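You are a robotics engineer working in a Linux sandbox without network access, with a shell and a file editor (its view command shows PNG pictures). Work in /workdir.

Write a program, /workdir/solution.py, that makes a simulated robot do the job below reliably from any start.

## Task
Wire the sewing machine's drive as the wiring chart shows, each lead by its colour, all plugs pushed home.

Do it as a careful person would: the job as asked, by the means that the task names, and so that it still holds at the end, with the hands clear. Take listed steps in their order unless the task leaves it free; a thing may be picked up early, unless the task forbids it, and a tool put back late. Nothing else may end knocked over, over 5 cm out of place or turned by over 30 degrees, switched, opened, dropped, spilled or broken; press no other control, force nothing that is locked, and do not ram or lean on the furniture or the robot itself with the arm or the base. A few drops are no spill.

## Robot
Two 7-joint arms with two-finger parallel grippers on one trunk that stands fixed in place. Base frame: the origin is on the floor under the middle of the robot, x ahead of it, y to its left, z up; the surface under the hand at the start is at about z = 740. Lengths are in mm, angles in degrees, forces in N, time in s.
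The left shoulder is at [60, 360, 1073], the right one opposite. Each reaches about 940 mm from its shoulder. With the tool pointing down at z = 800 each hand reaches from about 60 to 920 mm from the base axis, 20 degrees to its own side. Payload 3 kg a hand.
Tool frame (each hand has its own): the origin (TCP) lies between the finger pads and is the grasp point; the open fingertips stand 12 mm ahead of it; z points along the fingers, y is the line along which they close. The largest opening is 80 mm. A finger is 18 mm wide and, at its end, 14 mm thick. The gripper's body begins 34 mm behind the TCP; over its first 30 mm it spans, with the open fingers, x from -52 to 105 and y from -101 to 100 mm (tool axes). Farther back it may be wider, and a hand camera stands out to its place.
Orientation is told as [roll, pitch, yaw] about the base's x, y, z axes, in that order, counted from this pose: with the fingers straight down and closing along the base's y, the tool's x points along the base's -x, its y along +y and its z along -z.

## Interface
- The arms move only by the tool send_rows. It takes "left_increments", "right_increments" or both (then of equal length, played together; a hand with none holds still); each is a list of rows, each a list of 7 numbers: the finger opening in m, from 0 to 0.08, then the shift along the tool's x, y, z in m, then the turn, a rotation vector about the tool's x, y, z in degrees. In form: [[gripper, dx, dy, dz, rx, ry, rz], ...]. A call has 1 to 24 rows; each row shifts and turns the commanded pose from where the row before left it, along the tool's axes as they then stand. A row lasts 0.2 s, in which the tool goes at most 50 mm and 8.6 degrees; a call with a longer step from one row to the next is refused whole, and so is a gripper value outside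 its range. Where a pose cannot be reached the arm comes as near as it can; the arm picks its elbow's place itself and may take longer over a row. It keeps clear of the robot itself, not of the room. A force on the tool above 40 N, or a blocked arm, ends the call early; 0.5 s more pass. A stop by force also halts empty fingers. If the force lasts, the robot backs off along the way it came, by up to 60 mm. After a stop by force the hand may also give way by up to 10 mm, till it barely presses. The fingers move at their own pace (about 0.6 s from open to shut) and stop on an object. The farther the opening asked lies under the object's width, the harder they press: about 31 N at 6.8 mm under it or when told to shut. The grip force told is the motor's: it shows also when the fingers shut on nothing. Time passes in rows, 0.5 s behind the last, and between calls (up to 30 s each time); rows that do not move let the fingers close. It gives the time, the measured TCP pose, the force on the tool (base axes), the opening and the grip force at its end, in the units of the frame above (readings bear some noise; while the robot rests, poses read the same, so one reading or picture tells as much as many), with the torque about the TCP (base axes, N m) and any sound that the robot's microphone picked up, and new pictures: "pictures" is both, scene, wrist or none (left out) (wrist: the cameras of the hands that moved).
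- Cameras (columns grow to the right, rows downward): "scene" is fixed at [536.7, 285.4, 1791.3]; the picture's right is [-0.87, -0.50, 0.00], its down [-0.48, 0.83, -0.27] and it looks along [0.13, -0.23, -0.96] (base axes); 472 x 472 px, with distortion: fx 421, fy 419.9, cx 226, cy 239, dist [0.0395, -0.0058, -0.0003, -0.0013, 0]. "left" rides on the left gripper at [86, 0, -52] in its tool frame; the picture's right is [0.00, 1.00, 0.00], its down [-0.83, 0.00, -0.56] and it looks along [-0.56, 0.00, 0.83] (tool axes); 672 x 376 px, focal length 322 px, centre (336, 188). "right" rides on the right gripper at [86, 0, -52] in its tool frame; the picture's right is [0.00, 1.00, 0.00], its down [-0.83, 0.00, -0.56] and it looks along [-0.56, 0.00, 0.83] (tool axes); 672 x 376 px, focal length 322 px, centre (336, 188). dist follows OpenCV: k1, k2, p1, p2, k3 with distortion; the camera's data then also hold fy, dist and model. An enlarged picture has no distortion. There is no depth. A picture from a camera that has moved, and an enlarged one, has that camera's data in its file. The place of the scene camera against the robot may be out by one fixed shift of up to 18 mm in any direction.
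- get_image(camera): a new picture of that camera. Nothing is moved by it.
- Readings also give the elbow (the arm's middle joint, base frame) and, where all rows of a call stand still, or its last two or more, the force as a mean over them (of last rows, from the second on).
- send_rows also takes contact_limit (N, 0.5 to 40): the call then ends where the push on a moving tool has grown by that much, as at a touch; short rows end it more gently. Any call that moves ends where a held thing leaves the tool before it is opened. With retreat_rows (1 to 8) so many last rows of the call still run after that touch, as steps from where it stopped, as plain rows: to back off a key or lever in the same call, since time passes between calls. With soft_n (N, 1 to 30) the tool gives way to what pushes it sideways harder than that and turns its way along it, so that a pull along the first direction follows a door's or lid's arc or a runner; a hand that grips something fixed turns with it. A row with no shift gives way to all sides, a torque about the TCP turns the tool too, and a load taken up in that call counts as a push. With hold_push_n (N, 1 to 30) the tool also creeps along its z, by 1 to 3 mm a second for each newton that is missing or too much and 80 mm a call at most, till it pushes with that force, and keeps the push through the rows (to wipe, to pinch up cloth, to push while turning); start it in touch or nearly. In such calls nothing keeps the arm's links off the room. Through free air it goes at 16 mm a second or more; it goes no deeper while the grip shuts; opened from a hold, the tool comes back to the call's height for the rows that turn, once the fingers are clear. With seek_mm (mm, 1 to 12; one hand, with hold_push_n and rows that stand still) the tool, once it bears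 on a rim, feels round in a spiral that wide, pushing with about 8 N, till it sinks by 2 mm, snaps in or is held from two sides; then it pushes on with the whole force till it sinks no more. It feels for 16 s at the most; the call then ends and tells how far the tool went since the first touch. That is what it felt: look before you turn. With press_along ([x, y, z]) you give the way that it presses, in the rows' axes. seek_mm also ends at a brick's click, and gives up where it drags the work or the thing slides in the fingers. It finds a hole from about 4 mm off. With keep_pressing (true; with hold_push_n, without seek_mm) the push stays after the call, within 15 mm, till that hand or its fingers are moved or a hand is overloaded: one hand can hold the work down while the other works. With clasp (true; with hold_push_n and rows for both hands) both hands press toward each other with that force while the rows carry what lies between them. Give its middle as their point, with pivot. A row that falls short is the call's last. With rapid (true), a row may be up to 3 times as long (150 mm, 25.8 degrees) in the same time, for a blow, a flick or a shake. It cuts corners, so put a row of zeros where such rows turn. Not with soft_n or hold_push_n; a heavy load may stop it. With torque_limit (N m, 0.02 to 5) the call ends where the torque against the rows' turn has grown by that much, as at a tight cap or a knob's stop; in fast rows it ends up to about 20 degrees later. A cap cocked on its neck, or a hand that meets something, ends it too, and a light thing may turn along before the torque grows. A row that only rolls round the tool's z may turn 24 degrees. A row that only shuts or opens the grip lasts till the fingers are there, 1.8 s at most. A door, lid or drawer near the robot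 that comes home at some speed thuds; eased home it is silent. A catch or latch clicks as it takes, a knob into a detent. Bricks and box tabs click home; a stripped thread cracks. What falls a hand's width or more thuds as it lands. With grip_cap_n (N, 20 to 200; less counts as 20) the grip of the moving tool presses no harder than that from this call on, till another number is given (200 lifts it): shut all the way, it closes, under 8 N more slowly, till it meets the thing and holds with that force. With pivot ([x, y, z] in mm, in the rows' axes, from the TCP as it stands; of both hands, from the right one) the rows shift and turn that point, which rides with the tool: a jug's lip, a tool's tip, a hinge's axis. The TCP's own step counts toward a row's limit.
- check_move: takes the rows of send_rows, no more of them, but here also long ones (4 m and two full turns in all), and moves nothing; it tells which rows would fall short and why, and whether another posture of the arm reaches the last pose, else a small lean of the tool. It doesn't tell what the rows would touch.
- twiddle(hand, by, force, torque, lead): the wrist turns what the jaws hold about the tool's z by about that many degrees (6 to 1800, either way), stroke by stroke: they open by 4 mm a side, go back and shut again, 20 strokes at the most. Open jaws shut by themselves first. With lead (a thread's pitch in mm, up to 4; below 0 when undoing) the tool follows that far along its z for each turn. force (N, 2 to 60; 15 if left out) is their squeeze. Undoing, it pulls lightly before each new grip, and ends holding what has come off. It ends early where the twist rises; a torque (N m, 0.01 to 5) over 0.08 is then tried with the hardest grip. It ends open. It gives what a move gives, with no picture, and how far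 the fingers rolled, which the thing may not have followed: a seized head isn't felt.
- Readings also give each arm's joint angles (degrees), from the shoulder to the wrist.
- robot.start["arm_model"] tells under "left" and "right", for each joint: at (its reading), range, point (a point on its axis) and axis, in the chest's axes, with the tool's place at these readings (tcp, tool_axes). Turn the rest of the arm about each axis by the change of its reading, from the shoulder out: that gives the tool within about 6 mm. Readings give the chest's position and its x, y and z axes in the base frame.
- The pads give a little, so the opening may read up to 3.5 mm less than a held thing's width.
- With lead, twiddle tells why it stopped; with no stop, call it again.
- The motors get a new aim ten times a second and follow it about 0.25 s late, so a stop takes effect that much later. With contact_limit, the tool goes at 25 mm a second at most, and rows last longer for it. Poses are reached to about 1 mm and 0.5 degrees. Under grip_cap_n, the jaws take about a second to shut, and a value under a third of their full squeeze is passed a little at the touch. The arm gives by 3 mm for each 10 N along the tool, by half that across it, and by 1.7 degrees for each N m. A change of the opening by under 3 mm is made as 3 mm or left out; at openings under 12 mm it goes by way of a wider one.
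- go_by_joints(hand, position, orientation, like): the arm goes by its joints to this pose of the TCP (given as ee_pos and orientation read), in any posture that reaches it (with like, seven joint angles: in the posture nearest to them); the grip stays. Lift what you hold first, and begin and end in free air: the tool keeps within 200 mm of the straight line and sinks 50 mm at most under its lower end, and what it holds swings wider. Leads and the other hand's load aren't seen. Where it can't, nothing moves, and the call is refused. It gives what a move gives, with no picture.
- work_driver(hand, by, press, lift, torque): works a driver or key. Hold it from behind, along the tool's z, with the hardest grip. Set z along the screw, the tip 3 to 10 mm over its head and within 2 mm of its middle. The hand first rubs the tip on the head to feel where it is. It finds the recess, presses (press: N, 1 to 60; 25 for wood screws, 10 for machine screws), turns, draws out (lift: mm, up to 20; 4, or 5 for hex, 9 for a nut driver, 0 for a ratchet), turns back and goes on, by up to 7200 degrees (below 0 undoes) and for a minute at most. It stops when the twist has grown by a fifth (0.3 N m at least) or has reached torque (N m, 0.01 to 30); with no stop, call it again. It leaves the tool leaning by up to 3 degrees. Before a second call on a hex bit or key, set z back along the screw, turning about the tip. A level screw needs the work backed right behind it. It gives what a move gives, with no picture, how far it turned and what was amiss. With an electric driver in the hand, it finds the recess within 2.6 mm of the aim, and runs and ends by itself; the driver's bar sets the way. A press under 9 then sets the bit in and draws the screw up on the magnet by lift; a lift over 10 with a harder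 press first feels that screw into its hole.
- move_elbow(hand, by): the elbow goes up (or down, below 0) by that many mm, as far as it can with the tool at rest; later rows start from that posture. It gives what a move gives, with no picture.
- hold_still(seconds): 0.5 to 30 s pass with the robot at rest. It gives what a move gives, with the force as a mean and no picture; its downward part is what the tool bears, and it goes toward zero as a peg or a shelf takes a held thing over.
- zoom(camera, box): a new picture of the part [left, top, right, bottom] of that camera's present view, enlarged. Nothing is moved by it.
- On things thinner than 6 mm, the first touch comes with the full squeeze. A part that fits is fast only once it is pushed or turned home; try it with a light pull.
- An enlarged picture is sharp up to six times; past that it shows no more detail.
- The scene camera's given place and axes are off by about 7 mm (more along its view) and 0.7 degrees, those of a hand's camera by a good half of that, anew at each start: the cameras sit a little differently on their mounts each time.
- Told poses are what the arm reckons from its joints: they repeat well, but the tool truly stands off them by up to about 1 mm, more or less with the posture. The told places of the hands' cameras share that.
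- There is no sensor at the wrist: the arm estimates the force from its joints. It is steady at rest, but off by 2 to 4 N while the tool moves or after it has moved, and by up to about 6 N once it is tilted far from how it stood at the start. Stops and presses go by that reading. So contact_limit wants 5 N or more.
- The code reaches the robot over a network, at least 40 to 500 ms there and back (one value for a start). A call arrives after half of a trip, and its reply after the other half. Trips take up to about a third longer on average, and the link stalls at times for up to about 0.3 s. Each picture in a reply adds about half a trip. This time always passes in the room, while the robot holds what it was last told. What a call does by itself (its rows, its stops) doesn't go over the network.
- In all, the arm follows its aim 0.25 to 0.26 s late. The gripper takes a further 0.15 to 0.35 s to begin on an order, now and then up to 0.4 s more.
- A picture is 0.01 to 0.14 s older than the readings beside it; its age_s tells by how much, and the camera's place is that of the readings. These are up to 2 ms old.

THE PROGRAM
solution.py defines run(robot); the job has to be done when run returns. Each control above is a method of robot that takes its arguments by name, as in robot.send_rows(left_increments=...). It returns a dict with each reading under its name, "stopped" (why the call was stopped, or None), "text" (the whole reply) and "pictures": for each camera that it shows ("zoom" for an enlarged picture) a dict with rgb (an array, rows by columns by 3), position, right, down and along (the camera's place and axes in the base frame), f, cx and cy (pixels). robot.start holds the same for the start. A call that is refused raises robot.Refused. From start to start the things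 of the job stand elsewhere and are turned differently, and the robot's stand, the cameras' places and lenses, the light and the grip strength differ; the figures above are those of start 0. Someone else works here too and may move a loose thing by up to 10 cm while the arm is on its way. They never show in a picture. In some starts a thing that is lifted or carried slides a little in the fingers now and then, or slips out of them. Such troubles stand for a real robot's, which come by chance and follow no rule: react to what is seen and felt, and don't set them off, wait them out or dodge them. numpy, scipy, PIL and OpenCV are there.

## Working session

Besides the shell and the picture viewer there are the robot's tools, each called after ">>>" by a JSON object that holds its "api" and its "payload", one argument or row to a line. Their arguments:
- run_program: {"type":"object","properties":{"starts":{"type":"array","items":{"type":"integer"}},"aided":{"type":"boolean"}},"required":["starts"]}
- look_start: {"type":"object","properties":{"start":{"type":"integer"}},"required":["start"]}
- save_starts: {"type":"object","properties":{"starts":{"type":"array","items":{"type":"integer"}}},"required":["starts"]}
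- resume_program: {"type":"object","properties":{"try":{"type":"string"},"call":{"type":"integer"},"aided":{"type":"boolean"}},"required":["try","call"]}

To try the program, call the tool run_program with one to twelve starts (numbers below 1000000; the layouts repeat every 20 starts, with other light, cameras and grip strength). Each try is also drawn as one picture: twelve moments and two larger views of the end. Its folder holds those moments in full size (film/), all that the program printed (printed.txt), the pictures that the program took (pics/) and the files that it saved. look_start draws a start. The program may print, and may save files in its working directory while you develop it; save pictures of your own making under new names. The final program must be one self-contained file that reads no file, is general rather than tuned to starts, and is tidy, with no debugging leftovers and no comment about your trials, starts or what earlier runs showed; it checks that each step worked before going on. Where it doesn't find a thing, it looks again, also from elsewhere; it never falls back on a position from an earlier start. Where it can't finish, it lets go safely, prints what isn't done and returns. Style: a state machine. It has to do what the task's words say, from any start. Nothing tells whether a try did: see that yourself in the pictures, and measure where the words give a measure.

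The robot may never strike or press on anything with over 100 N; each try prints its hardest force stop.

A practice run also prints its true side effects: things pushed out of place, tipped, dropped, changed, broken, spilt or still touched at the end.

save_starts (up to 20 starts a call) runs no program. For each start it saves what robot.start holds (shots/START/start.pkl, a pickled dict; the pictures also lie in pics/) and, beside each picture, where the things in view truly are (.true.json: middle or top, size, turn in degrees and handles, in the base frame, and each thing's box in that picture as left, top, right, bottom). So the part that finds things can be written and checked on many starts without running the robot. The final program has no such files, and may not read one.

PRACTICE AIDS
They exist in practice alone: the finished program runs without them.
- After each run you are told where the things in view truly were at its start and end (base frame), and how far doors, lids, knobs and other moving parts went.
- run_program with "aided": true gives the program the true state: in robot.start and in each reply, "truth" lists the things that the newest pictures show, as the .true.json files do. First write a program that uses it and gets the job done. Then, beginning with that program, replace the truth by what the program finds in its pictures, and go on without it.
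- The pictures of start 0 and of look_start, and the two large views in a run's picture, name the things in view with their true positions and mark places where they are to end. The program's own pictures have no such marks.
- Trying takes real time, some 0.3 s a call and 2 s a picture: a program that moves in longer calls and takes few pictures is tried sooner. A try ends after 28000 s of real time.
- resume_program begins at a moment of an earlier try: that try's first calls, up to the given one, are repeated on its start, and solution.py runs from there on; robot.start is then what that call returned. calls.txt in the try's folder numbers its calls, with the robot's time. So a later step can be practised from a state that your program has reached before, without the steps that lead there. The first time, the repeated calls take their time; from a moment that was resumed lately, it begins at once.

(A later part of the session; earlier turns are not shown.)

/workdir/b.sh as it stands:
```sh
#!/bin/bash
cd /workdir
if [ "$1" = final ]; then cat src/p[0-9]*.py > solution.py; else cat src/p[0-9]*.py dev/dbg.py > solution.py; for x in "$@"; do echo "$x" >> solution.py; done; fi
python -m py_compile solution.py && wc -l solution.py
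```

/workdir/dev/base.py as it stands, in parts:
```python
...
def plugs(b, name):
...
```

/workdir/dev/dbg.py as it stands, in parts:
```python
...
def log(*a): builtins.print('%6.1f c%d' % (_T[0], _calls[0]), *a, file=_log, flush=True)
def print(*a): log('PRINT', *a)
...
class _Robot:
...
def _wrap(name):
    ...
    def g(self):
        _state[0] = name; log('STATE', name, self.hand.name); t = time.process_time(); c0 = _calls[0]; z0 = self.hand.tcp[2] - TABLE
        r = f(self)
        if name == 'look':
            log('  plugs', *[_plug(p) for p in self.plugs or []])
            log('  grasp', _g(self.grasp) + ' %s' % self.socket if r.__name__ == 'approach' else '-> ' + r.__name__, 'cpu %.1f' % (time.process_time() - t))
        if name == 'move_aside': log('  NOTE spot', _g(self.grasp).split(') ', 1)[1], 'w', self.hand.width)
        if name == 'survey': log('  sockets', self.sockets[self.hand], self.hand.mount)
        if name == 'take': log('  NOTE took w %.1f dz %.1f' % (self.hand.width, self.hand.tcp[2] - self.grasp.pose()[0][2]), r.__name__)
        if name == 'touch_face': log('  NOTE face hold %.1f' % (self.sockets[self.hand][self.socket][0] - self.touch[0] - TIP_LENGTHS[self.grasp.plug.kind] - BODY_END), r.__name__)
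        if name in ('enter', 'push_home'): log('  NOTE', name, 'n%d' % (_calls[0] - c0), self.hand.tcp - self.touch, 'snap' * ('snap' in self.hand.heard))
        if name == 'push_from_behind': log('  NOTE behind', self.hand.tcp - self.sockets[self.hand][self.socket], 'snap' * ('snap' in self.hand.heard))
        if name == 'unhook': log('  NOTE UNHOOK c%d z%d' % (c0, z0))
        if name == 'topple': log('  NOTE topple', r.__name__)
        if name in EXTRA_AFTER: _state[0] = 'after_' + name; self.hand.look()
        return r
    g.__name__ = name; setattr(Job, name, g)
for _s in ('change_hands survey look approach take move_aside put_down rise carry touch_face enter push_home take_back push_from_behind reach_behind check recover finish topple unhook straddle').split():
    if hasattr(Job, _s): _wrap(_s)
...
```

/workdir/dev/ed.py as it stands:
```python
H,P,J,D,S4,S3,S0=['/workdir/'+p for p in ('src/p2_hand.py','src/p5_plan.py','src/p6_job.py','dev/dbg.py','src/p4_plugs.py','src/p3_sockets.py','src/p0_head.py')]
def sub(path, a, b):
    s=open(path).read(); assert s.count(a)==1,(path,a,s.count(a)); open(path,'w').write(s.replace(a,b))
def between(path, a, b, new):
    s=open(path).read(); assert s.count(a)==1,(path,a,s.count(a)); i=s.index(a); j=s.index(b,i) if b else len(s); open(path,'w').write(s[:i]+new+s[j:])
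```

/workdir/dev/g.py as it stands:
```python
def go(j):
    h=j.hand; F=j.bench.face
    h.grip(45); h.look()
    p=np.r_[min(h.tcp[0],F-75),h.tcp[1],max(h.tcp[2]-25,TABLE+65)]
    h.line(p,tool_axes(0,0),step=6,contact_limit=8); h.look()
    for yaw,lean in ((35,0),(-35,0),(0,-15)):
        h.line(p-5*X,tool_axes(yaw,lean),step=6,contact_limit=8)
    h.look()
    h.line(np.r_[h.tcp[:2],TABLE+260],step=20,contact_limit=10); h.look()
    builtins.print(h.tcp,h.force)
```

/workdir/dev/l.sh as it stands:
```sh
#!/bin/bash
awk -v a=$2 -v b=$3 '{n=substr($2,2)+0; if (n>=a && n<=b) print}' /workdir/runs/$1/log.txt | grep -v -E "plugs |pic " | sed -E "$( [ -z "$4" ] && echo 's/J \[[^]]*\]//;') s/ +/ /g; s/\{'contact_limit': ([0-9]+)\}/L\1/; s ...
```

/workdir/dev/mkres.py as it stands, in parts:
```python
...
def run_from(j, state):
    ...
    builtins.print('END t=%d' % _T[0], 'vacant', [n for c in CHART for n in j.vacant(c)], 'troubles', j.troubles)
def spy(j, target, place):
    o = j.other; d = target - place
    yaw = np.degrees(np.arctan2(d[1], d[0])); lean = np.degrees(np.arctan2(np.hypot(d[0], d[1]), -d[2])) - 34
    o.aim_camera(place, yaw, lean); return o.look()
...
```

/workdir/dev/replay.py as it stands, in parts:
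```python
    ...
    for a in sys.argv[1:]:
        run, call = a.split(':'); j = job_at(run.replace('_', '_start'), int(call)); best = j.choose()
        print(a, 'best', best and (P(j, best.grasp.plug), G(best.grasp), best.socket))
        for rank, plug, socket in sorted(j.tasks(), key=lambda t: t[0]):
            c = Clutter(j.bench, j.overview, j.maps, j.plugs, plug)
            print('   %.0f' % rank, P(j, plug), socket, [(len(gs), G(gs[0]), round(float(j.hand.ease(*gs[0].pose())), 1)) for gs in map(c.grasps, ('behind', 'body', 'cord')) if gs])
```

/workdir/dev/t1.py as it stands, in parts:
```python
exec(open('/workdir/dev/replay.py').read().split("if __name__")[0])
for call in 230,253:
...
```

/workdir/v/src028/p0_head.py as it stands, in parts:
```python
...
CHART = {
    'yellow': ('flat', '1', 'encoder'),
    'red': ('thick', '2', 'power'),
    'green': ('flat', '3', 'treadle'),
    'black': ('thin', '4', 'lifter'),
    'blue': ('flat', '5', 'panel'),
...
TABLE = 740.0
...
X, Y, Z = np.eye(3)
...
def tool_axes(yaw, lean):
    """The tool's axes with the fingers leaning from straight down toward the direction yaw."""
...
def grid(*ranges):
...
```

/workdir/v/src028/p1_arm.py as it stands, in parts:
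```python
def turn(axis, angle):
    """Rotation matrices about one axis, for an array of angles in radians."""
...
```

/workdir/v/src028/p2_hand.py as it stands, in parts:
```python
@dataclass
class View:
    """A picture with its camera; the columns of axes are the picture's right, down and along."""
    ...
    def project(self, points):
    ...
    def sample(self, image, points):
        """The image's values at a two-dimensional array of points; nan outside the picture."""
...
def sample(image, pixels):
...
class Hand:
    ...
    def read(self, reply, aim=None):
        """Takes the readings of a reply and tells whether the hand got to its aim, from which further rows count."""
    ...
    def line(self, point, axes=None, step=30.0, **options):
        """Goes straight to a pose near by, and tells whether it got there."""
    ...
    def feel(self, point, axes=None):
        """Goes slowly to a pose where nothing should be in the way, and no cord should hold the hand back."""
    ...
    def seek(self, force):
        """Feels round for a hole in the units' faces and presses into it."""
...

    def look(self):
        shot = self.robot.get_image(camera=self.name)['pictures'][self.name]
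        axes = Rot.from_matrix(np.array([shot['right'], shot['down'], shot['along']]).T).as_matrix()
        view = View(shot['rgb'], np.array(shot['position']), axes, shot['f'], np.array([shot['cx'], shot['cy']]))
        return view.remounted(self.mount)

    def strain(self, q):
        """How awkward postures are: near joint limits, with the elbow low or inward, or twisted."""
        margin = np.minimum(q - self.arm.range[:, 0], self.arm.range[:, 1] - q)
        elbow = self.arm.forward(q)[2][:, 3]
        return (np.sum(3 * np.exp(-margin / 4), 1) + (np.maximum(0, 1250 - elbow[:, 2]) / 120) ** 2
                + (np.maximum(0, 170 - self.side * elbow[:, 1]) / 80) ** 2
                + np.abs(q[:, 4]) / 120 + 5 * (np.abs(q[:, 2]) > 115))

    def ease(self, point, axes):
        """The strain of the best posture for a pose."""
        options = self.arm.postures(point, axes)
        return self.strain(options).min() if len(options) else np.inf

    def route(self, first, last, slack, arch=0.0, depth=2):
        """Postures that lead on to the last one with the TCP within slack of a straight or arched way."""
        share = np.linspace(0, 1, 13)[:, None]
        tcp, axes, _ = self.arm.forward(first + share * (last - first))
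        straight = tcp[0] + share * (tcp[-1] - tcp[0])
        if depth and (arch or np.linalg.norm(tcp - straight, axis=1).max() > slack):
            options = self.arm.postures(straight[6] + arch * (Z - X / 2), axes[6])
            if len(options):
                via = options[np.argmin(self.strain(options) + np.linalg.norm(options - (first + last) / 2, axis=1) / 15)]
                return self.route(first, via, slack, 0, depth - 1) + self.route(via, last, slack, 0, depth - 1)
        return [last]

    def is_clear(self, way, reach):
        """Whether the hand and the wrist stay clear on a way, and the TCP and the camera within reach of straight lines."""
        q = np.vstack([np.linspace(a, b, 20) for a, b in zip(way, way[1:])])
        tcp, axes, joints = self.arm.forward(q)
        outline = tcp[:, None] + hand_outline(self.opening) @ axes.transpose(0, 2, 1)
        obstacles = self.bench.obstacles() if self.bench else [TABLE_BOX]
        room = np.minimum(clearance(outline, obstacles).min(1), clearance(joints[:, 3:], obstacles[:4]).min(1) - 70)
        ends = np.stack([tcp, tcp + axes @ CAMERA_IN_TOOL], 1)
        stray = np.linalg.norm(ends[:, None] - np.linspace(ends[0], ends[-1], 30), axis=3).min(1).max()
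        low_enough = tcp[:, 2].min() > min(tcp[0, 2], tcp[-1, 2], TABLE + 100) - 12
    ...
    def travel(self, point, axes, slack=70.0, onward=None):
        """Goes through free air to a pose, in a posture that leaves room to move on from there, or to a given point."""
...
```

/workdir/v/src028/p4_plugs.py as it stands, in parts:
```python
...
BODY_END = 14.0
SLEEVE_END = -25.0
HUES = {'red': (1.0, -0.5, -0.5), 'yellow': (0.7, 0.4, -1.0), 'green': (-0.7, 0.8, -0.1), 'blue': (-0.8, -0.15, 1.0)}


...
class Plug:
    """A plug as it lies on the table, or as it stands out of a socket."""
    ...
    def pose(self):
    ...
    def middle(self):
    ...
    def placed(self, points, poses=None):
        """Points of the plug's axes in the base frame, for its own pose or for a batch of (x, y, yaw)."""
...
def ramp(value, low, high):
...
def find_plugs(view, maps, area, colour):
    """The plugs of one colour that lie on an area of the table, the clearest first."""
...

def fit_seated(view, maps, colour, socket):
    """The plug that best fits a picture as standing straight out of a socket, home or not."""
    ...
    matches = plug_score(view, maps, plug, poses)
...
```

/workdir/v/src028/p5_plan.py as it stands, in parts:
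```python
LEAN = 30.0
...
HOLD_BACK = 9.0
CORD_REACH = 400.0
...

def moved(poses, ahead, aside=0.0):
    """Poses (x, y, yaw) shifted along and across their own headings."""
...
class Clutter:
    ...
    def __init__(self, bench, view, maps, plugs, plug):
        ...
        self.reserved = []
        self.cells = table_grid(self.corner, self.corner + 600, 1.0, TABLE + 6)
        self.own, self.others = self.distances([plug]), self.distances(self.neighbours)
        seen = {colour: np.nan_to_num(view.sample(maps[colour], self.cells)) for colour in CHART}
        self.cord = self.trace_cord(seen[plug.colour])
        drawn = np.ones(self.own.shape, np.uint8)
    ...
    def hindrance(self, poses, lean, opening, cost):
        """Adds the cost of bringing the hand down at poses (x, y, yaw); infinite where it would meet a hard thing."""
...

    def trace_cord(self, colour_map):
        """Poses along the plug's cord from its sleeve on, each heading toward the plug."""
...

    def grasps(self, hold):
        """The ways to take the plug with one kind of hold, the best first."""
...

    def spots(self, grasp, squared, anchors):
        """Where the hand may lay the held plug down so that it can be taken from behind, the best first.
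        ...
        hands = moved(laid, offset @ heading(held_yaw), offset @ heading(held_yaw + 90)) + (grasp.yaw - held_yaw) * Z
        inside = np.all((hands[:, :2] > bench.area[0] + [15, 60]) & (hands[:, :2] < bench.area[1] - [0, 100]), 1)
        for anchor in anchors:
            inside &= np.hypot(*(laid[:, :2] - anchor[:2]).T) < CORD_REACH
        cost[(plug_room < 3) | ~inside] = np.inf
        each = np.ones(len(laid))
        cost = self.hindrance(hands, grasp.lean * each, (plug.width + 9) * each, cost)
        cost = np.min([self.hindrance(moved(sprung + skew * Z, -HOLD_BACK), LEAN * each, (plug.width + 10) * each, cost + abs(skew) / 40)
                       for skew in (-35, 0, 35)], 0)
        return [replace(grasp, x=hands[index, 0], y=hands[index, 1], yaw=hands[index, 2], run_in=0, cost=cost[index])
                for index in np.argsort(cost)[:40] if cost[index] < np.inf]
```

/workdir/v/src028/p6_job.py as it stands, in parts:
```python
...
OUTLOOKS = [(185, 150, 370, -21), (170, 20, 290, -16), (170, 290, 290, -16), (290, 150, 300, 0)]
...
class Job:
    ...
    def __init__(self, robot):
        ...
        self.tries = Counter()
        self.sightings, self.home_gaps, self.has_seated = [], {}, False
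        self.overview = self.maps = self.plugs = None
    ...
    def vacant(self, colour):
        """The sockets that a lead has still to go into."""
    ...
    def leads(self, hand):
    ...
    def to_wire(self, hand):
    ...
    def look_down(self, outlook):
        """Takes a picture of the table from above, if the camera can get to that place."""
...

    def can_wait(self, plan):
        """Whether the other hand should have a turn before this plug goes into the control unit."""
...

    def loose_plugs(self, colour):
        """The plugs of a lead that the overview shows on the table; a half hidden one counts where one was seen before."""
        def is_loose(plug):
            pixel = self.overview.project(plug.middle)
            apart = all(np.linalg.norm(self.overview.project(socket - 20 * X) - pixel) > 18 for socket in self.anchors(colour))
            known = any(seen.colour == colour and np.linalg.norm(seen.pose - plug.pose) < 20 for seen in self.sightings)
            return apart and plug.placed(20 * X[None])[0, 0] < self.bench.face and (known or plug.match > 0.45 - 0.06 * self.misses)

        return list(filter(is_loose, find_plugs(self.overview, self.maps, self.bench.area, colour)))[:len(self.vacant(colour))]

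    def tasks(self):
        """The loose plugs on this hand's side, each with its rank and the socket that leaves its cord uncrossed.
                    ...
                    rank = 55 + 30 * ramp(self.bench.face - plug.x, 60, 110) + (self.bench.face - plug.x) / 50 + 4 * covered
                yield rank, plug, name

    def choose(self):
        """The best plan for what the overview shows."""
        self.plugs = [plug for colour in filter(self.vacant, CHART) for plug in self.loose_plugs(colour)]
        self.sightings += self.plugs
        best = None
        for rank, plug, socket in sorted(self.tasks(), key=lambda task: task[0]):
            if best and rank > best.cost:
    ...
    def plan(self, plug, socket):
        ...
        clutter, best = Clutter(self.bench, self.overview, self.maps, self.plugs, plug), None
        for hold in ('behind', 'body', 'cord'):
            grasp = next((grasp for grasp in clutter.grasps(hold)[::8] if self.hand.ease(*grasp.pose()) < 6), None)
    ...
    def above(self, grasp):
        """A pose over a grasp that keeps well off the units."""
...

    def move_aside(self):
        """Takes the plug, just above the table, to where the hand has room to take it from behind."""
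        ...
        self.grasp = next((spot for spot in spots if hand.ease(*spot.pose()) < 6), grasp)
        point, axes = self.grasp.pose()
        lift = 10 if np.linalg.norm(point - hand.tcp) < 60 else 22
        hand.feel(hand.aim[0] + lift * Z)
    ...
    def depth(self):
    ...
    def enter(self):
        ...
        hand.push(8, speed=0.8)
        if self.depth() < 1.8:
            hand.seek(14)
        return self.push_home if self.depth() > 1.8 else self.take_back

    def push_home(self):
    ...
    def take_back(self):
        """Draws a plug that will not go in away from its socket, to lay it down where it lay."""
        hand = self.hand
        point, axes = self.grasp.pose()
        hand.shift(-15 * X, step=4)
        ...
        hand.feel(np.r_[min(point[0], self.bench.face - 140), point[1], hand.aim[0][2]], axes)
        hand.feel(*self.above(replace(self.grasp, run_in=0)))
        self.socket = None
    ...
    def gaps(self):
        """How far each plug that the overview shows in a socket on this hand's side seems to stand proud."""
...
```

View /workdir/v/m.png

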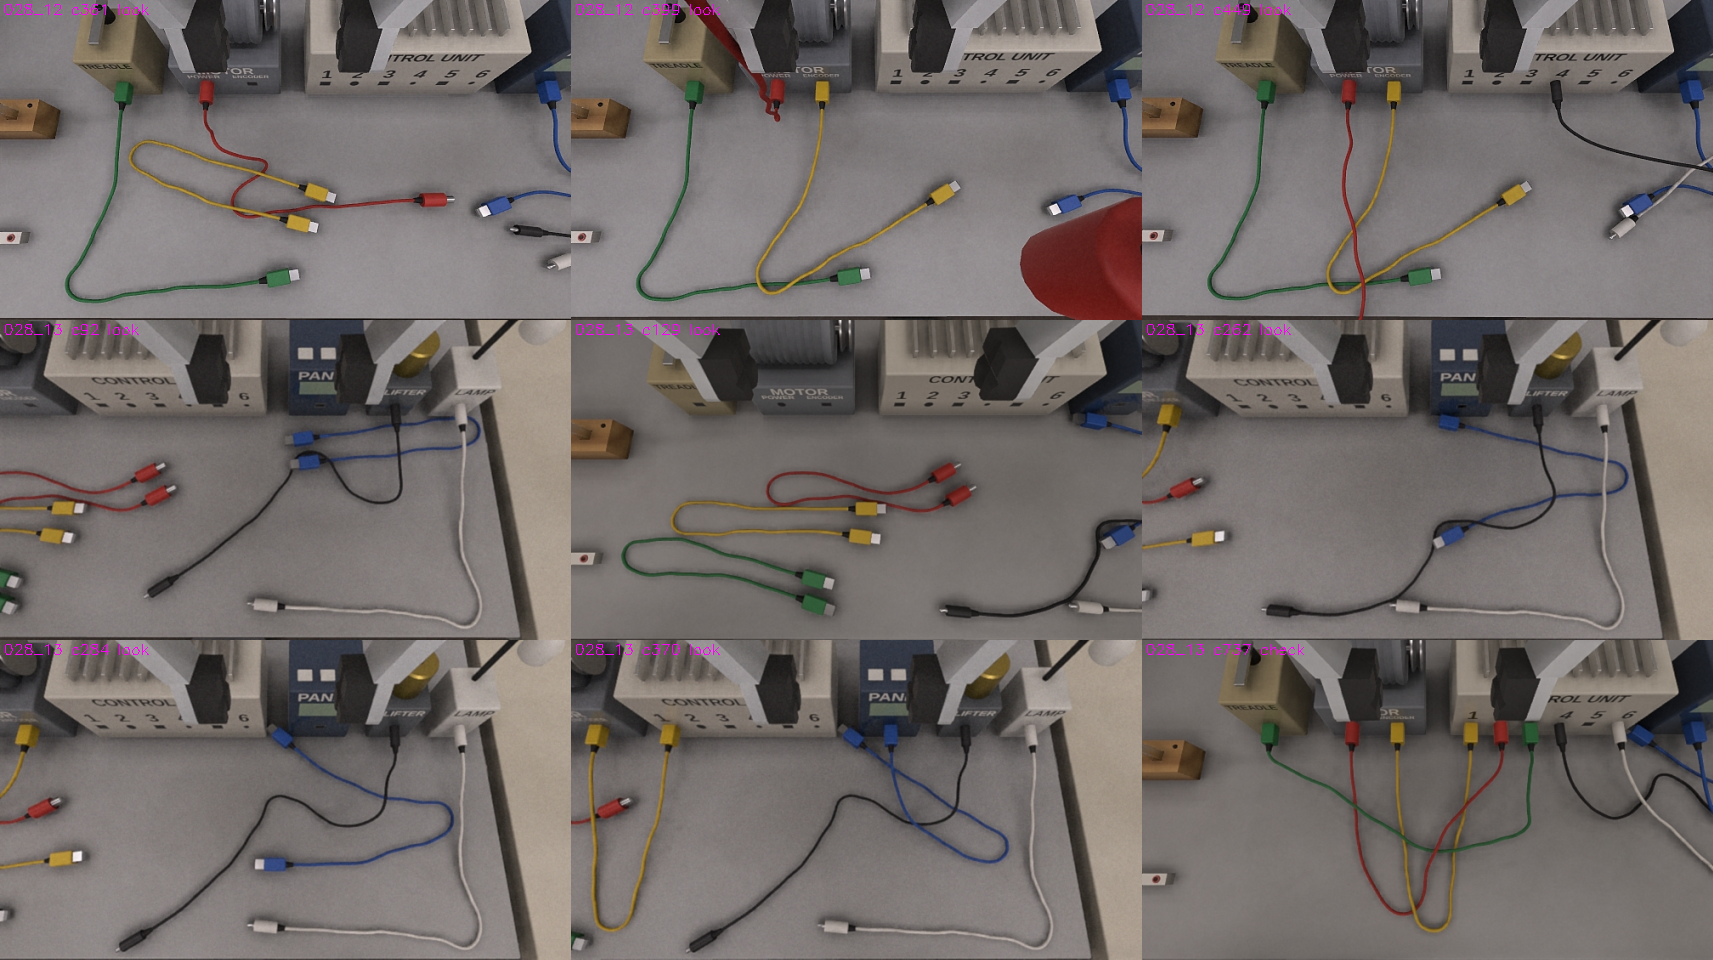

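```bash
cd /workdir; grep -n "NOTE face" runs/028_start18/log.txt | tail -2 | cut -c1-60; dev/l.sh 028_start18 586 594 | cut -c1-150; echo; dev/l.sh 028_start13 549 566 | cut -c1-230 | sed 's/\[[^]]*\] F/F/'; grep -h -E "NOTE (push_home|behind)" runs/02[58]_*/log.txt | grep -v snap
```

```text
702:1096.3 c585   NOTE face hold 9.6 enter
753:1169.4 c626   NOTE face hold 9.5 enter
c586 r L8 [614.6 -19.7 782.9] [-0.2 -29.9 0.0] F [-2.9 -0.1 -1.4] T [-0.1 -0.37 0.0] w 12.0 22.5 row 11 : touch
c586 NOTE enter n1 [3.4 0.6 0.1] 
c586 STATE push_home right
c587 r [614.6 -19.7 783.0] [-0.2 -29.8 0.0] F [-7.8 -0.3 0.1] w 12.0 22.5 
c588 r [615.8 -19.6 782.7] [-0.3 -29.8 0.0] F [-14.2 -2.1 2.7] w 12.0 22.2 
c589 r [616.5 -19.8 782.9] [-0.3 -29.6 0.2] F [-17.3 -0.4 1.6] w 12.0 22.7 
c590 r [619.3 -19.7 782.9] [-0.3 -29.6 0.1] F [-17.9 -0.9 1.4] w 12.0 23.1 heard: snap
c591 r [619.3 -19.8 782.8] [-0.1 -29.7 0.2] F [-9.6 1.7 -0.7] w 12.0 22.9 
c592 r [619.3 -19.7 782.8] [-0.1 -29.7 0.1] F [-3.6 0.0 -1.1] w 19.0 0.1 
c592 NOTE push_home n6 [ 8.1 0.6 -0. ] snap
c592 STATE rise right
c594 r L10 [618.8 -21.5 818.7] [-0.1 -29.7 0.2] F [-0.6 0.4 0.0] w 19.0 0.0 

c549 l L5 [659.3 8.8 790.2] F [-1.7 -0.6 -2.5] T [-0.05 -0.28 0.06] w 17.1 19.0 row 12 : touch
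c550 l [655.1 8.9 790.1] F [-0.7 0.0 -1.4] w 17.1 19.1 
c551 l [654.5 9.1 780.8] F [-0.9 -0.2 -0.4] w 17.1 19.0 
c552 l [656.5 9.2 780.9] F [-0.6 0.2 -1.6] w 17.1 19.6 
c552 NOTE face hold 10.4 enter
c552 STATE enter left
c553 l L8 [659.7 9.4 780.7] F [-1.4 -0.5 -1.6] T [-0.09 -0.22 0.04] w 17.1 19.6 row 9 : touch
c554 l {'hold_push_n': 14 'seek_mm': 4} [662.6 12.3 778.1] F [-9.4 -2.1 -2.9] w 16.8 29.1 the left tool went since the first touch: [2.9 2.9 -2.5]
c555 l L2 [662.6 12.5 778.3] F [-0.3 0.0 -0.8] T [-0.03 -0.07 0.04] w 16.8 29.2 row 5 : touch
c555 NOTE enter n3 [ 3.3 3.4 -3.1] 
c555 STATE push_home left
c556 l [662.6 12.4 778.1] F [-6.5 1.3 0.6] w 16.8 28.8 
c557 l [662.6 12.2 778.1] F [-15.0 2.6 0.5] w 16.8 28.8 
c558 l [663.0 11.8 777.4] F [-20.1 2.9 -0.2] w 16.8 29.3 
c559 l [664.0 11.9 776.1] F [-22.8 1.8 -2.2] w 16.8 28.9 
c560 l [665.5 12.0 774.9] F [-24.4 1.0 -5.3] w 16.8 29.4 
c561 l [667.0 12.1 773.7] F [-23.6 -0.1 -7.3] w 16.8 29.0 
c562 l [668.4 12.1 772.3] F [-22.4 -0.2 -7.4] w 16.8 29.5 
c563 l [670.1 12.2 770.8] F [-23.1 0.6 -8.5] w 16.8 28.5 
c564 l [670.6 12.2 770.4] F [-25.6 1.8 -7.5] w 16.8 29.2 
c565 l [670.9 11.9 770.2] F [-28.8 1.4 -5.3] w 16.8 29.6 
c566 l [670.9 11.9 770.2] F [-28.9 1.5 -7.8] w 16.8 29.3 
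1023.2 c542   NOTE push_home n15 [ 9.6 -0.5  3.4] 
 223.0 c119   NOTE push_home n19 [20.  -0.6 -2.4] 
 984.4 c575   NOTE push_home n20 [12.2  2.2 -7.4] 
 995.9 c587   NOTE behind [-36.   -0.3   4.9] 
1229.2 c640   NOTE behind [-41.3   0.4   5.2] 
1286.7 c677   NOTE behind [-41.8  -0.5   5.6] 
1045.7 c570   NOTE push_home n13 [16.6  0.7 -2.1] 
1057.7 c582   NOTE behind [-36.1  -1.2   6.6] 
 409.4 c212   NOTE push_home n7 [33.2  0.2  1.7] 
 423.3 c224   NOTE behind [-35.8   0.4   4.9] 
```

```bash
cd /workdir; dev/s '028_start[29],028_start1[0145679]' 300 | grep -E '^==|!!|UNHOOK|limit|behind|topple|thud|pop|take_back' | sed -E 's/\|gaps[^|!]*//g' | cut -c1-190
```

```text
== 028_start10
224 c118 blue d35 y-114 85° BODY sk-68 op60 c7.0 None |w17.3 !!c130 move_aside: HELD
950 c502 blue d214 y-78 99°  sk-8 op29 c0.9 5 |w16.3 |h9.8 |E n2 9.1(-0.5,3.3) |P n15 9.6(-0.5,3.4) |behind -40.8(-0.9,3.2) snap
== 028_start11
148 c75 black d60 y-25 82°  sk-45 op51 c4.7 lifter |w11.8 |h13.2 |E n1 2.7 |P n19 20.(-0.6,-2.4) |behind -41.(-0.1,8.2) snap
== 028_start14
893 c463 white d257 y-136 84°  op19 c0.3 6 !!c466 approach: the white moved
1069 c555 white d260 y-136 86°  op19 c3.9 6 !!c558 approach: the white moved
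== 028_start15
1121 c575 red d235 y134 -107°  op24 c0.4 2 |w16.8 |h10.5 ok |behind -41.3(0.4,5.2) |behind -41.8(-0.5,5.6) 
== 028_start16
970 c530 black d177 y-169 67°  sk-8 op21 c1.9 4 |w11.8 dz3.7 |h9.4 |E n3 2.9(0.4,1.4) |P n13 16.6(0.7,-2.1) |behind -36.1(-1.2,6.6)
== 028_start17
== 028_start19
835 c494 blue d177 y-184 130°  op25 c0.5 5 |w16.4 !!c509 carry: HELD
== 028_start2
326 c176 green d230 y142 -92°  sk-8 op23 RUN34 c9.2 treadle |w16.3 |h23.0 |E n3 30.6(2.,0.4) |P n7 33.2(0.2,1.7) |behind -35.8(0.4,4.9)
837 c444 green d23 y366 23°  sk-15 op51 c4.7 3 !!c448 approach: the green moved
957 c504 green d23 y365 22°  sk-22 op35 c4.5 3 !!c508 approach: the green moved
== 028_start9
654 c405 white d241 y-62 91°  op19 c0.3 6 !!c408 approach: the white moved
945 c584 white d240 y-64 90°  op19 c0.3 6 !!c587 approach: the white moved
```

```bash
cd /workdir; dev/s '028_start16' 420 | tail -5; dev/s '028_start2' 420 | grep -E "green|gaps"; grep -h "NOTE gaps" runs/028_start15/log.txt | cut -c1-150;  C=4 Z=0.7 python dev/at.py 028_2:176:1 028_2:180:1 028_2:236:1 028_2:444:1 028_16:530:1 028_16:596:1 028_9:405:1 028_9:408:1
```

```text
970 c530 black d177 y-169 67°  sk-8 op21 c1.9 4 |w11.8 dz3.7 |h9.4 |E n3 2.9(0.4,1.4) |P n13 16.6(0.7,-2.1) |behind -36.1(-1.2,6.6)
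1077 c592 red d208 y154 -102°  op24 RUN-24 c4.5 2 |w16.8 REF… |h11.5 ok |gaps tre:0.5(+1.5) pow:-1.0 enc:-1.0 3:0.5 1:-0.5 2:0.0 |gaps lam:-1.5 lif:1.0 pan:0.5 6:-4.0 5:-1.0 |gaps lif:0.0 pan:0.5 6:-1.0(+3.0) 5:-1.5 |gaps lam:-3.0 lif:1.0 pan:0.5 6:-1.5(+2.5) 5:-0.5
1163 c646 black d23 y-5 22° CORD sk-15 op18 c9.7 None |w2.7 |to d136 y-28 32° c2.8
1202 c668 black d80 y1 29°  op19 c0.8 4 |w12.0 |h7.9 |E n3 1.2
1297 c716 black d79 y2 36°  sk-30 op35 c2.3 4 |w11.5 |h10.6 ok |gaps lam:-1.5 lif:1.0 pan:0.5 6:-4.0 5:-0.5 4:0.5 |gaps tre:0.0 pow:-1.0 enc:-1.0 3:0.0 1:-0.5 2:0.0
326 c176 green d230 y142 -92°  sk-8 op23 RUN34 c9.2 treadle |w16.3 |h23.0 |E n3 30.6(2.,0.4) |P n7 33.2(0.2,1.7) |behind -35.8(0.4,4.9)
837 c444 green d23 y366 23°  sk-15 op51 c4.7 3 !!c448 approach: the green moved
957 c504 green d23 y365 22°  sk-22 op35 c4.5 3 !!c508 approach: the green moved
980 c515 green d260 y132 -93°  op25 c3.4 3 |w16.2 dz4.1 |h9.5 ok
1150 c601 yellow d204 y24 -68°  op25 c0.4 1 |w16.4 |h9.5 ok |gaps pow:-1.5 enc:-1.5 2:-0.5 3:0.0 1:-1.0 |gaps pow:-1.0 enc:-1.0 2:-1.0 3:0.0 1:-1.5 |gaps pow:-1.0 enc:-1.0 2:-0.5 3:0.0 1:-0.5
1225 c645 green d42 y366 54°  sk-45 op51 c5.7 treadle |w16.4 |h20.9 |E n2 8.4(-2.1,2.6) |P n6 14.3 snap |gaps pow:-1.0 enc:-1.0 2:-0.5 3:0.0 1:-1.0 tre:0.5 |gaps lam:-1.0 lif:2.0 pan:1.5 4:2.0 5:0.5 6:-2.5
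1195.8 c614   NOTE gaps tre:1.5 pow:-0.5 enc:-1.0 3:0.0(+2.0) 1:-1.0 2:-1.5
1245.3 c648   NOTE gaps tre:1.0 pow:-1.0 enc:-1.5 3:-1.5 1:-1.0 2:-1.5
1254.1 c652   NOTE gaps lam:-2.5 lif:-0.5 pan:-1.5 4:0.5 6:0.5(+2.5) 5:-0.5
1303.0 c685   NOTE gaps lam:-2.0 lif:-0.5 pan:-0.5 4:0.5 6:-3.5(-1.5) 5:0.0
```

View /workdir/v/m.png

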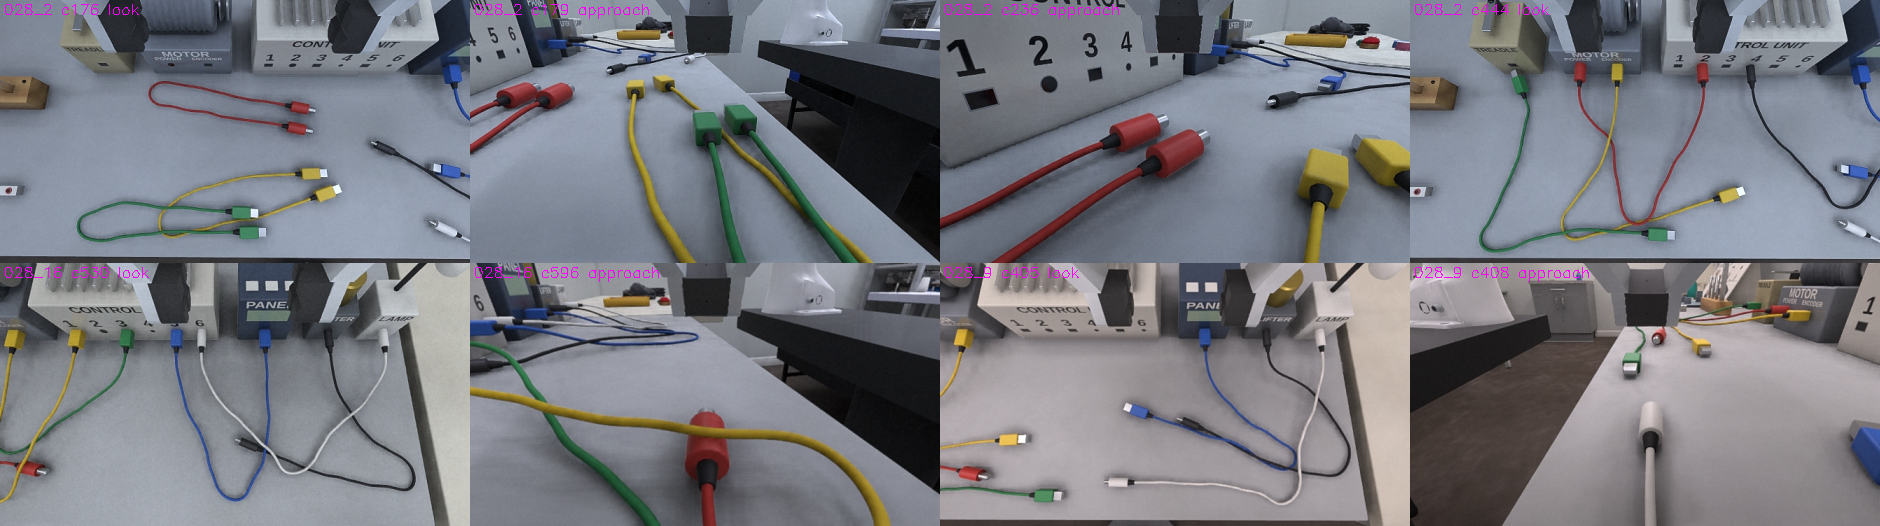

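```bash
cd /workdir; for r in runs/02[58]_*; do awk -v r=${r#runs/} '/seek_mm/{s=$0; sub(/.*J \[[^]]*\]/,"",s); f=$0; sub(/.*\] F /,"",f); sub(/\].*/,"]",f); getline a; if (a !~ /NOTE/) getline a; sub(/.*NOTE /,"",a); print r, $2, f, s, "=>", a}' $r/log.txt; done | sed -E 's/the (left|right) tool went since the first touch://; s/stopped in row [0-9]+ \((left|right)\)//; s/ +/ /g' | cut -c1-210
```

```text
025_start1 c78 [-9.7, 1.3, 0.4] [4.1, -1.4, 3.0] => enter n3 [ 6.6 -2.2 2.6] 
025_start4 c142 [-0.8, -2.3, -0.5] [8.7, 1.8, 0.1]|: it sank and bears again, or is held from two sides => enter n2 [ 8.9 1.3 -0.5] 
025_start4 c318 [-0.5, 2.4, -0.9] [4.5, -0.1, 0.4]|: it sank and bears again, or is held from two sides => enter n2 [8.9 0.6 0.1] 
025_start5 c257 [1.6, 2.4, -1.6] [6.9, 0.4, 0.4]|: it sank and bears again, or is held from two sides => enter n2 [11.5 1. -0.1] 
025_start5 c619 [-0.4, 0.1, -1.8] [8.3, 0.1, 0.8]|heard: snap|: it sank and bears again, or is held from two sides => enter n2 [12.6 0.9 1.1] snap
025_start8 c167 [1.0, -0.7, -1.2] [9.1, -1.9, 1.1]|: it sank and bears again, or is held from two sides => enter n2 [ 9. -1.5 1.4] 
025_start8 c321 [-0.6, 0.4, 0.5] [8.2, -1.8, 1.1]|: it sank and bears again, or is held from two sides => enter n2 [ 8.2 -1.5 1.1] 
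025_start8 c483 [-6.6, 0.4, 0.4] [5.6, -0.2, -1.5] => enter n3 [ 9.5 -0.7 -1.2] 
028_start10 c527 [0.1, -1.7, -0.9] [5.8, 0.2, 4.0]|: it sank and bears again, or is held from two sides => enter n2 [ 9.1 -0.5 3.3] 
028_start13 c554 [-9.4, -2.1, -2.9] [2.9, 2.9, -2.5] => enter n3 [ 3.3 3.4 -3.1] 
028_start14 c366 [-2.4, 0.1, -3.0] [8.7, 1.8, -0.2]|: it sank and bears again, or is held from two sides => enter n2 [9. 1.2 0.2] 
028_start15 c305 [-6.1, 9.1, -8.8] [5.5, 0.3, 1.4] => enter n3 [9. 0.5 1.3] 
028_start16 c556 [-4.0, 2.7, 1.4] [2.6, 1.7, 1.3] => enter n3 [2.9 0.4 1.4] 
028_start16 c696 [-7.4, 2.3, 3.6] [1.3, -0.2, 0.0] => enter n3 [ 1.2 -0.6 -0. ] 
028_start19 c38 [0.5, -0.4, 1.4] [2.8, -1.0, 0.0]|: it sank and bears again, or is held from two sides => enter n2 [ 5.4 -2.6 0.3] 
028_start19 c99 [-9.9, -15.1, 1.8] [2.4, -0.4, -1.1] => enter n3 [ 5.1 -1.5 -0.2] 
028_start19 c185 [-2.1, -0.7, 2.9] [7.8, -1.9, 1.6]|: it sank and bears again, or is held from two sides => enter n2 [ 8. -1.5 1.7] 
028_start19 c547 [-1.6, -0.3, -0.5] [8.7, -1.9, 1.8]|: it sank and bears again, or is held from two sides => enter n2 [ 8.7 -2.1 1.2] 
028_start2 c204 [-12.9, -1.9, 0.8] [30.2, 1.7, -0.3] => enter n3 [30.6 2. 0.4] 
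028_start2 c673 [-2.7, 1.3, -2.0] [7.7, -1.7, 2.6]|: it sank and bears again, or is held from two sides => enter n2 [ 8.4 -2.1 2.6] 
```

```bash
cd /workdir; cat > /tmp/e.py <<'E'
exec(open('/workdir/dev/ed.py').read())
# ---- perception
s=open(P).read(); i=s.index("def moved(poses"); k=s.index("@dataclass\nclass Grasp"); moved=s[i:k]; open(P,'w').write(s[:i]+s[k:])
sub(S4,"def fit_seated(",moved+'''def trace_cord(view, colour_map, plug, steps):
    """Poses along as much of a plug's cord as a picture shows, 8 mm apart from its sleeve on, each heading toward the plug."""
    ray = plug.placed(SLEEVE_END * X[None])[0] - view.place
    poses = [np.r_[(view.place + ray * (CORD_HEIGHT - view.place[2]) / ray[2])[:2], plug.yaw]]
    bends = np.arange(-40, 41, 5)
    while len(poses) < steps:
        tries = poses[-1] + np.outer(bends, Z)
        behind = np.stack([moved(tries, -back) for back in range(2, 17)], 1) * [1, 1, 0] + CORD_HEIGHT * Z
        scores = np.nan_to_num(view.sample(colour_map, behind)).mean(1) - np.abs(bends) / 300
        if scores.max() < 0.2:
            break
        poses.append(moved(tries[[np.argmax(scores)]], -8.0)[0])
    return np.array(poses)


def plug_at_end(view, maps, colour, cord):
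    """The plug at the end of a traced cord; if none is seen there, a stand-in for it with no match."""
    for plug in find_plugs(view, maps, cord[-1, :2] + [[-70], [70]], colour):
        if np.linalg.norm(cord[-8:, :2] - plug.placed(SLEEVE_END * X[None])[:, :2], axis=1).min() < 20:
            return plug
    return Plug(colour, *moved(cord[-1:] + 180 * Z, -SLEEVE_END)[0])


def fit_seated(''')
sub(S4,"SLEEVE_END = -25.0\n","SLEEVE_END = -25.0\nCORD_HEIGHT = TABLE + 6\n")
between(P,"    def trace_cord(self","    def grasps(self","")
sub(P,"self.cord = self.trace_cord(seen[plug.colour])","self.cord = trace_cord(view, maps[plug.colour], plug, 26)")
sub(P,"self.corner + 600, 1.0, TABLE + 6)","self.corner + 600, 1.0, CORD_HEIGHT)")
sub(P,'''    def spots(self, grasp, squared, anchors):''','''    def placings(self, grasp, hands, cost):
        """The grasp moved to those poses of the hand that are well inside the table's area, the best first."""
        low, high = self.bench.area
        inside = np.all((hands[:, :2] > low + [15, 60]) & (hands[:, :2] < high - [0, 100]), 1)
        each = np.ones(len(hands))
        cost = self.hindrance(hands, grasp.lean * each, (self.plug.width + 9) * each, np.where(inside, cost, np.inf))
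        return [replace(grasp, x=hands[index, 0], y=hands[index, 1], yaw=hands[index, 2], run_in=0, cost=cost[index])
                for index in np.argsort(cost)[:40] if cost[index] < np.inf]

    def tugs(self, grasp, anchors):
        """Where the hand may draw a held cord to, so that the plug follows onto the open table."""
        held, end = grasp.pose()[0][:2], self.plug.middle[:2]
        hands = grid(self.bench.face - np.arange(110, 260, 12), grasp.y + np.arange(-140, 141, 20), [grasp.yaw])
        tether, away = np.linalg.norm(held - end), hands[:, :2] - end
        drawn = end + away * np.maximum(0, 1 - tether / np.linalg.norm(away, axis=1))[:, None]
        cost = np.abs(self.bench.face - drawn[:, 0] - 140) / 12 + np.linalg.norm(hands[:, :2] - held, axis=1) / 60
        cost += 6 * ramp(np.linalg.norm(drawn - end, axis=1), 80, 30)
        for anchor in anchors:
            reach = max(np.linalg.norm(held - anchor[:2]), (CORD_REACH - tether) * bool(self.plug.match))
            cost[np.linalg.norm(hands[:, :2] - anchor[:2], axis=1) > reach] = np.inf
        return self.placings(grasp, hands, cost)

    def spots(self, grasp, squared, anchors):''')
between(P,"        inside = np.all((hands[:, :2] > bench.area[0]",None,'''        for anchor in anchors:
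            cost[np.hypot(*(laid[:, :2] - anchor[:2]).T) > CORD_REACH] = np.inf
        cost[plug_room < 3] = np.inf
        each = np.ones(len(laid))
        cost = np.min([self.hindrance(moved(sprung + skew * Z, -HOLD_BACK), LEAN * each, (plug.width + 10) * each, cost + abs(skew) / 40)
                       for skew in (-35, 0, 35)], 0)
        return self.placings(grasp, hands, cost)


''')
# ---- job
sub(J,"self.sightings, self.home_gaps, self.has_seated = [], {}, False","self.home_gaps, self.has_seated = {}, False")
between(J,"    def look(self):","    def can_wait(",'''    def look(self):
        """Finds the loose plugs from above."""
        if 'pop' in self.hand.heard or any(not self.tries[name] for name in self.not_snapped):
            return self.check
        if not self.to_wire(self.hand):
            return self.change_hands
        if not self.look_down(OUTLOOKS[self.misses]):
            return self.look_elsewhere
        self.plugs = [plug for colour in filter(self.vacant, CHART) for plug in self.loose_plugs(colour)]
        if self.misses:
            return self.choose
        self.home_gaps = self.gaps() | self.home_gaps
        return self.follow_cords

    def look_elsewhere(self):
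        self.misses += 1
        if self.misses < len(OUTLOOKS):
            return self.look
        self.stuck.add(self.hand)
        return self.change_hands

    def follow_cords(self):
        """Seeks each missing plug at the end of its cord. A cord that rises out of sight from its socket hangs on the hand."""
        for colour in self.to_wire(self.hand):
            ends = [plug for plug in self.plugs if plug.colour == colour]
            ends += [Plug(colour, x - BODY_END, y, 0.0, seated=True) for x, y, _ in self.anchors(colour)]
            if len(ends) == 1:
                cord = trace_cord(self.overview, self.maps[colour], ends[0], 70)
                if len(cord) > 12:
                    self.plugs.append(plug_at_end(self.overview, self.maps, colour, cord))
                elif ends[0].seated and self.tries['shed', colour] < 3:
                    self.tries['shed', colour] += 1
                    return self.shed
        return self.choose

    def shed(self):
        """Tips the hand steeply to all sides over the table, so that a lead that hangs on it slides off."""
        hand = self.hand
        point = np.array([self.bench.face - 170, self.bench.middle + 190 * hand.side, TABLE + 125])
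        hand.travel(point + 60 * Z, tool_axes(0, 20))
        for lean, tilt in (65, 0), (25, 55), (25, 0), (25, -55), (25, 0):
            hand.line(point, turn(X, np.radians(tilt))[0] @ tool_axes(0, lean), contact_limit=15)
        return self.rise

    def choose(self):
        """Chooses a plug, with the way to take it."""
        plan = self.best_plan()
        if plan is None:
            return self.look_elsewhere
        if self.can_wait(plan):
            return self.change_hands
        self.clutter, self.grasp, self.socket, self.misses = plan.clutter, plan.grasp, plan.socket, 0
        return self.approach

''')
between(J,"    def loose_plugs(","    def tasks(",'''    def loose_plugs(self, colour):
        """The plugs of a lead that the overview shows on the table."""
        def is_loose(plug):
            pixel = self.overview.project(plug.middle)
            apart = all(np.linalg.norm(self.overview.project(socket - 20 * X) - pixel) > 18 for socket in self.anchors(colour))
            return apart and plug.placed(20 * X[None])[0, 0] < self.bench.face and plug.match > 0.45 - 0.06 * self.misses

        return list(filter(is_loose, find_plugs(self.overview, self.maps, self.bench.area, colour)))[:len(self.vacant(colour))]

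''')
between(J,"    def choose(self):\n        \"\"\"The best plan","        best = None\n",'''    def best_plan(self):
''')
sub(J,"                yield rank, plug, name\n","                yield rank if plug.match else min(rank, 45), plug, name\n")
sub(J,"for hold in ('behind', 'body', 'cord'):","for hold in ('behind', 'body', 'cord') if plug.match else ('cord',):")
between(J,"    def move_aside(self):","        point, axes = self.grasp.pose()\n        lift",'''    def new_place(self):
        """The grasp, moved to where the plug is best laid down."""
        hand, grasp, anchors = self.hand, self.grasp, self.anchors(self.grasp.plug.colour)
        if hand.width < 7:
            spots = self.clutter.tugs(grasp, anchors)
        else:
            spots = self.clutter.spots(grasp, hand.width < grasp.plug.width + 2, anchors)
        spots.append(replace(grasp, x=max(grasp.x - 40, self.bench.face - 200), run_in=0))
        return next((spot for spot in spots if hand.ease(*spot.pose()) < 6), replace(grasp, run_in=0))

    def move_aside(self):
        """Takes the plug, just above the table, to where the hand has room to take it from behind."""
        hand, self.grasp = self.hand, self.new_place()
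''')
sub(J,'''        if self.depth() < 1.8:
            hand.seek(14)
        return self.push_home if self.depth() > 1.8 else self.take_back
''','''        if self.depth() > 1.8:
            return self.push_home if self.depth() < 17 else self.take_back
        hand.seek(14)
        enough = 4.2 if self.tries['carry', self.socket] % 3 else 1.8
        return self.push_home if enough < self.depth() < 17 else self.take_back
''')
sub(J,'''to lay it down where it lay."""
        hand = self.hand
''','''to lay it down and take it anew."""
        hand, self.grasp = self.hand, self.new_place()
''')
sub(J,"hand.feel(*self.above(replace(self.grasp, run_in=0)))","hand.feel(*self.above(self.grasp))")
# ---- debug wrapper
sub(D,"""        if name == 'look':
""","""        if name == 'shed': log('  NOTE SHED c%d' % c0)
        if name == 'choose':
""")
sub(D,"topple unhook straddle'","topple unhook straddle choose shed'")
sub(D,"if name == 'move_aside': log(","if name in ('move_aside', 'take_back'): log(")
E
python /tmp/e.py; ./b.sh; python - <<'E'
s=open('/workdir/dev/replay.py').read()
s=s.replace("best = j.choose()","j.plugs = [p for c in filter(j.vacant, CHART) for p in j.loose_plugs(c)]; nxt = j.follow_cords(); best = j.best_plan()")
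s=s.replace("print(a, 'best',","print(a, nxt.__name__, 'best',")
s=s.replace("        for rank, plug, socket in sorted","""        if best and best.grasp.hold == 'cord': print('    tug', [(round(j.bench.face - g.x), round(g.y - j.bench.middle), round(float(g.cost), 1)) for g in [best.grasp] + best.clutter.tugs(best.grasp, j.anchors(best.grasp.plug.colour))[:2]])
        if os.environ.get('V'):
          for rank, plug, socket in sorted""").replace("\n            c = Clutter","\n              c = Clutter").replace("\n            print('   %.0f'","\n              print('   %.0f'")
open('/workdir/dev/replay.py','w').write(s)
E
python dev/replay.py 028_12:399 028_12:449 028_13:262 028_13:284 028_13:370 025_0:470 025_0:550 025_4:596 025_4:816 028_16:646| cut -c1-200
```

```text
1530 solution.py
028_12:399 shed best ('green d248 y160 -82° m0.88', 'behind sk0 ln30 op23 run0 yaw-82 c2.0', '3')
028_12:449 choose best ('red d324 y239 165° m0.00', 'cord sk-180 ln10 op18 run0 yaw-5 c9.1', None)
    tug [(280, 229, 9.1), (110, 169, 4.1), (110, 149, 4.1)]
028_13:262 choose best ('blue d12 y-181 80° m0.65', 'cord sk-45 ln30 op48 run0 yaw25 c25.3', None)
    tug [(53, -322, 25.3), (182, -342, 7.6), (170, -342, 8.2)]
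028_13:284 choose best ('blue d3 y-146 52° m0.88', 'cord sk-30 ln30 op36 run0 yaw12 c10.6', None)
    tug [(33, -177, 10.6), (170, -37, 3.8), (158, -257, 3.9)]
028_13:370 choose best ('blue d4 y-146 52° m0.83', 'cord sk0 ln22 op18 run0 yaw48 c12.2', None)
    tug [(93, -263, 12.2), (242, -263, 5.2), (218, -323, 5.3)]
025_0:470 choose best ('yellow d176 y80 -55° m0.92', 'behind sk-22 ln30 op35 run0 yaw-78 c2.2', '1')
025_0:550 choose best ('green d233 y163 275° m0.00', 'cord sk0 ln10 op18 run0 yaw-85 c8.6', None)
    tug [(237, 199, 8.6), (122, 279, 2.9), (122, 299, 2.9)]
025_4:596 choose best ('red d42 y-58 -87° m0.67', 'cord sk45 ln30 op48 run0 yaw-37 c16.4', None)
    tug [(88, 138, 16.4), (110, 138, 14.5), (182, 138, 15.7)]
025_4:816 choose best ('red d29 y-31 -64° m0.86', 'cord sk-180 ln22 op18 run0 yaw111 c16.5', None)
    tug [(138, 151, 16.5), (182, 91, 16.5), (170, 71, 16.7)]
028_16:646 choose best ('black d23 y-5 22° m0.54', 'cord sk-15 ln30 op18 run0 yaw17 c9.7', None)
    tug [(77, -30, 9.7), (194, -50, 2.3), (194, -30, 2.4)]
```

```bash
cd /workdir; cat > /tmp/e.py <<'E'
exec(open('/workdir/dev/ed.py').read())
sub(P,"""        cost += 6 * ramp(np.linalg.norm(drawn - end, axis=1), 80, 30)
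""","""        cost += 6 * ramp(np.linalg.norm(drawn - end, axis=1), 80, 30) - 2 * away @ (held - end) / np.linalg.norm(away, axis=1) / tether
""")
sub('/workdir/dev/mkres.py',"def spy(j,","""def until(j, state, colour):
    look = j.look
    def look2():
        return look() if j.vacant(colour) and j.hand in [h for h in (j.hand, j.other) if colour in j.leads(h)] else None
    look2.__name__ = 'look'; j.look = look2; run_from(j, state)
def spy(j,""")
E
python /tmp/e.py; echo "def go(j): until(j, j.look, 'red')" > dev/g.py; python dev/mkres.py 028_start12 397 dev/g.py
```

```text
1530 solution.py
```

>>> {"api": "resume_program", "payload": {
  "try": "028_start12",
  "call": 397
}}

```text
start 12: the program ran to its end; ended at 804 s after 77 calls; force stops 0; side effects: none; picture: runs/029_start12/film.png
truly, at the start (base frame, mm): red lead middle [618.0, 180.0, 743.0]; red plug middle [668.0, 44.0, 749.0], turned 13.0 degrees; red plug middle [632.0, 36.0, 749.0], turned 13.0 degrees; yellow lead middle [617.0, 325.0, 744.0]; yellow plug middle [616.0, 181.0, 747.0], turned -8.0 degrees; yellow plug middle [580.0, 185.0, 747.0], turned -8.0 degrees; green lead middle [489.0, 352.0, 743.0]; green plug middle [534.0, 215.0, 747.0], turned 11.0 degrees; green plug middle [498.0, 208.0, 747.0], turned 11.0 degrees; blue lead middle [712.0, -171.0, 743.0]; blue plug middle [694.0, -26.0, 747.0], turned 29.0 degrees; blue plug middle [662.0, -43.0, 747.0], turned 29.0 degrees; black lead middle [541.0, -183.0, 744.0]; black plug middle [602.0, -51.0, 746.0], turned -17.0 degrees; black plug middle [568.0, -46.0, 746.0], turned -18.0 degrees; white lead middle [517.0, -212.0, 744.0]
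truly, at the end (base frame, mm): red lead middle [604.0, 317.0, 777.0]; red plug middle [732.0, 305.0, 774.0], turned 90.0 degrees; red plug middle [645.0, 206.0, 749.0], turned -161.0 degrees; yellow lead middle [578.0, 280.0, 748.0]; yellow plug middle [731.0, 245.0, 774.0], turned 89.0 degrees; yellow plug middle [587.0, 123.0, 747.0], turned 16.0 degrees; green lead middle [626.0, 243.0, 756.0]; green plug middle [732.0, 415.0, 774.0], turned 91.0 degrees; green plug middle [732.0, 70.0, 774.0], turned 89.0 degrees; blue lead middle [617.0, -210.0, 747.0]; blue plug middle [732.0, -147.0, 774.0], turned -90.0 degrees; blue plug middle [584.0, -70.0, 747.0], turned 20.0 degrees; black lead middle [574.0, -264.0, 749.0]; black plug middle [553.0, -107.0, 747.0], turned -6.0 degrees; white lead middle [555.0, -315.0, 749.0]; white plug middle [730.0, -335.0, 773.0], turned -90.0 degrees
END t=803 vacant ['1', '2', '4', '5', '6'] troubles 0
```

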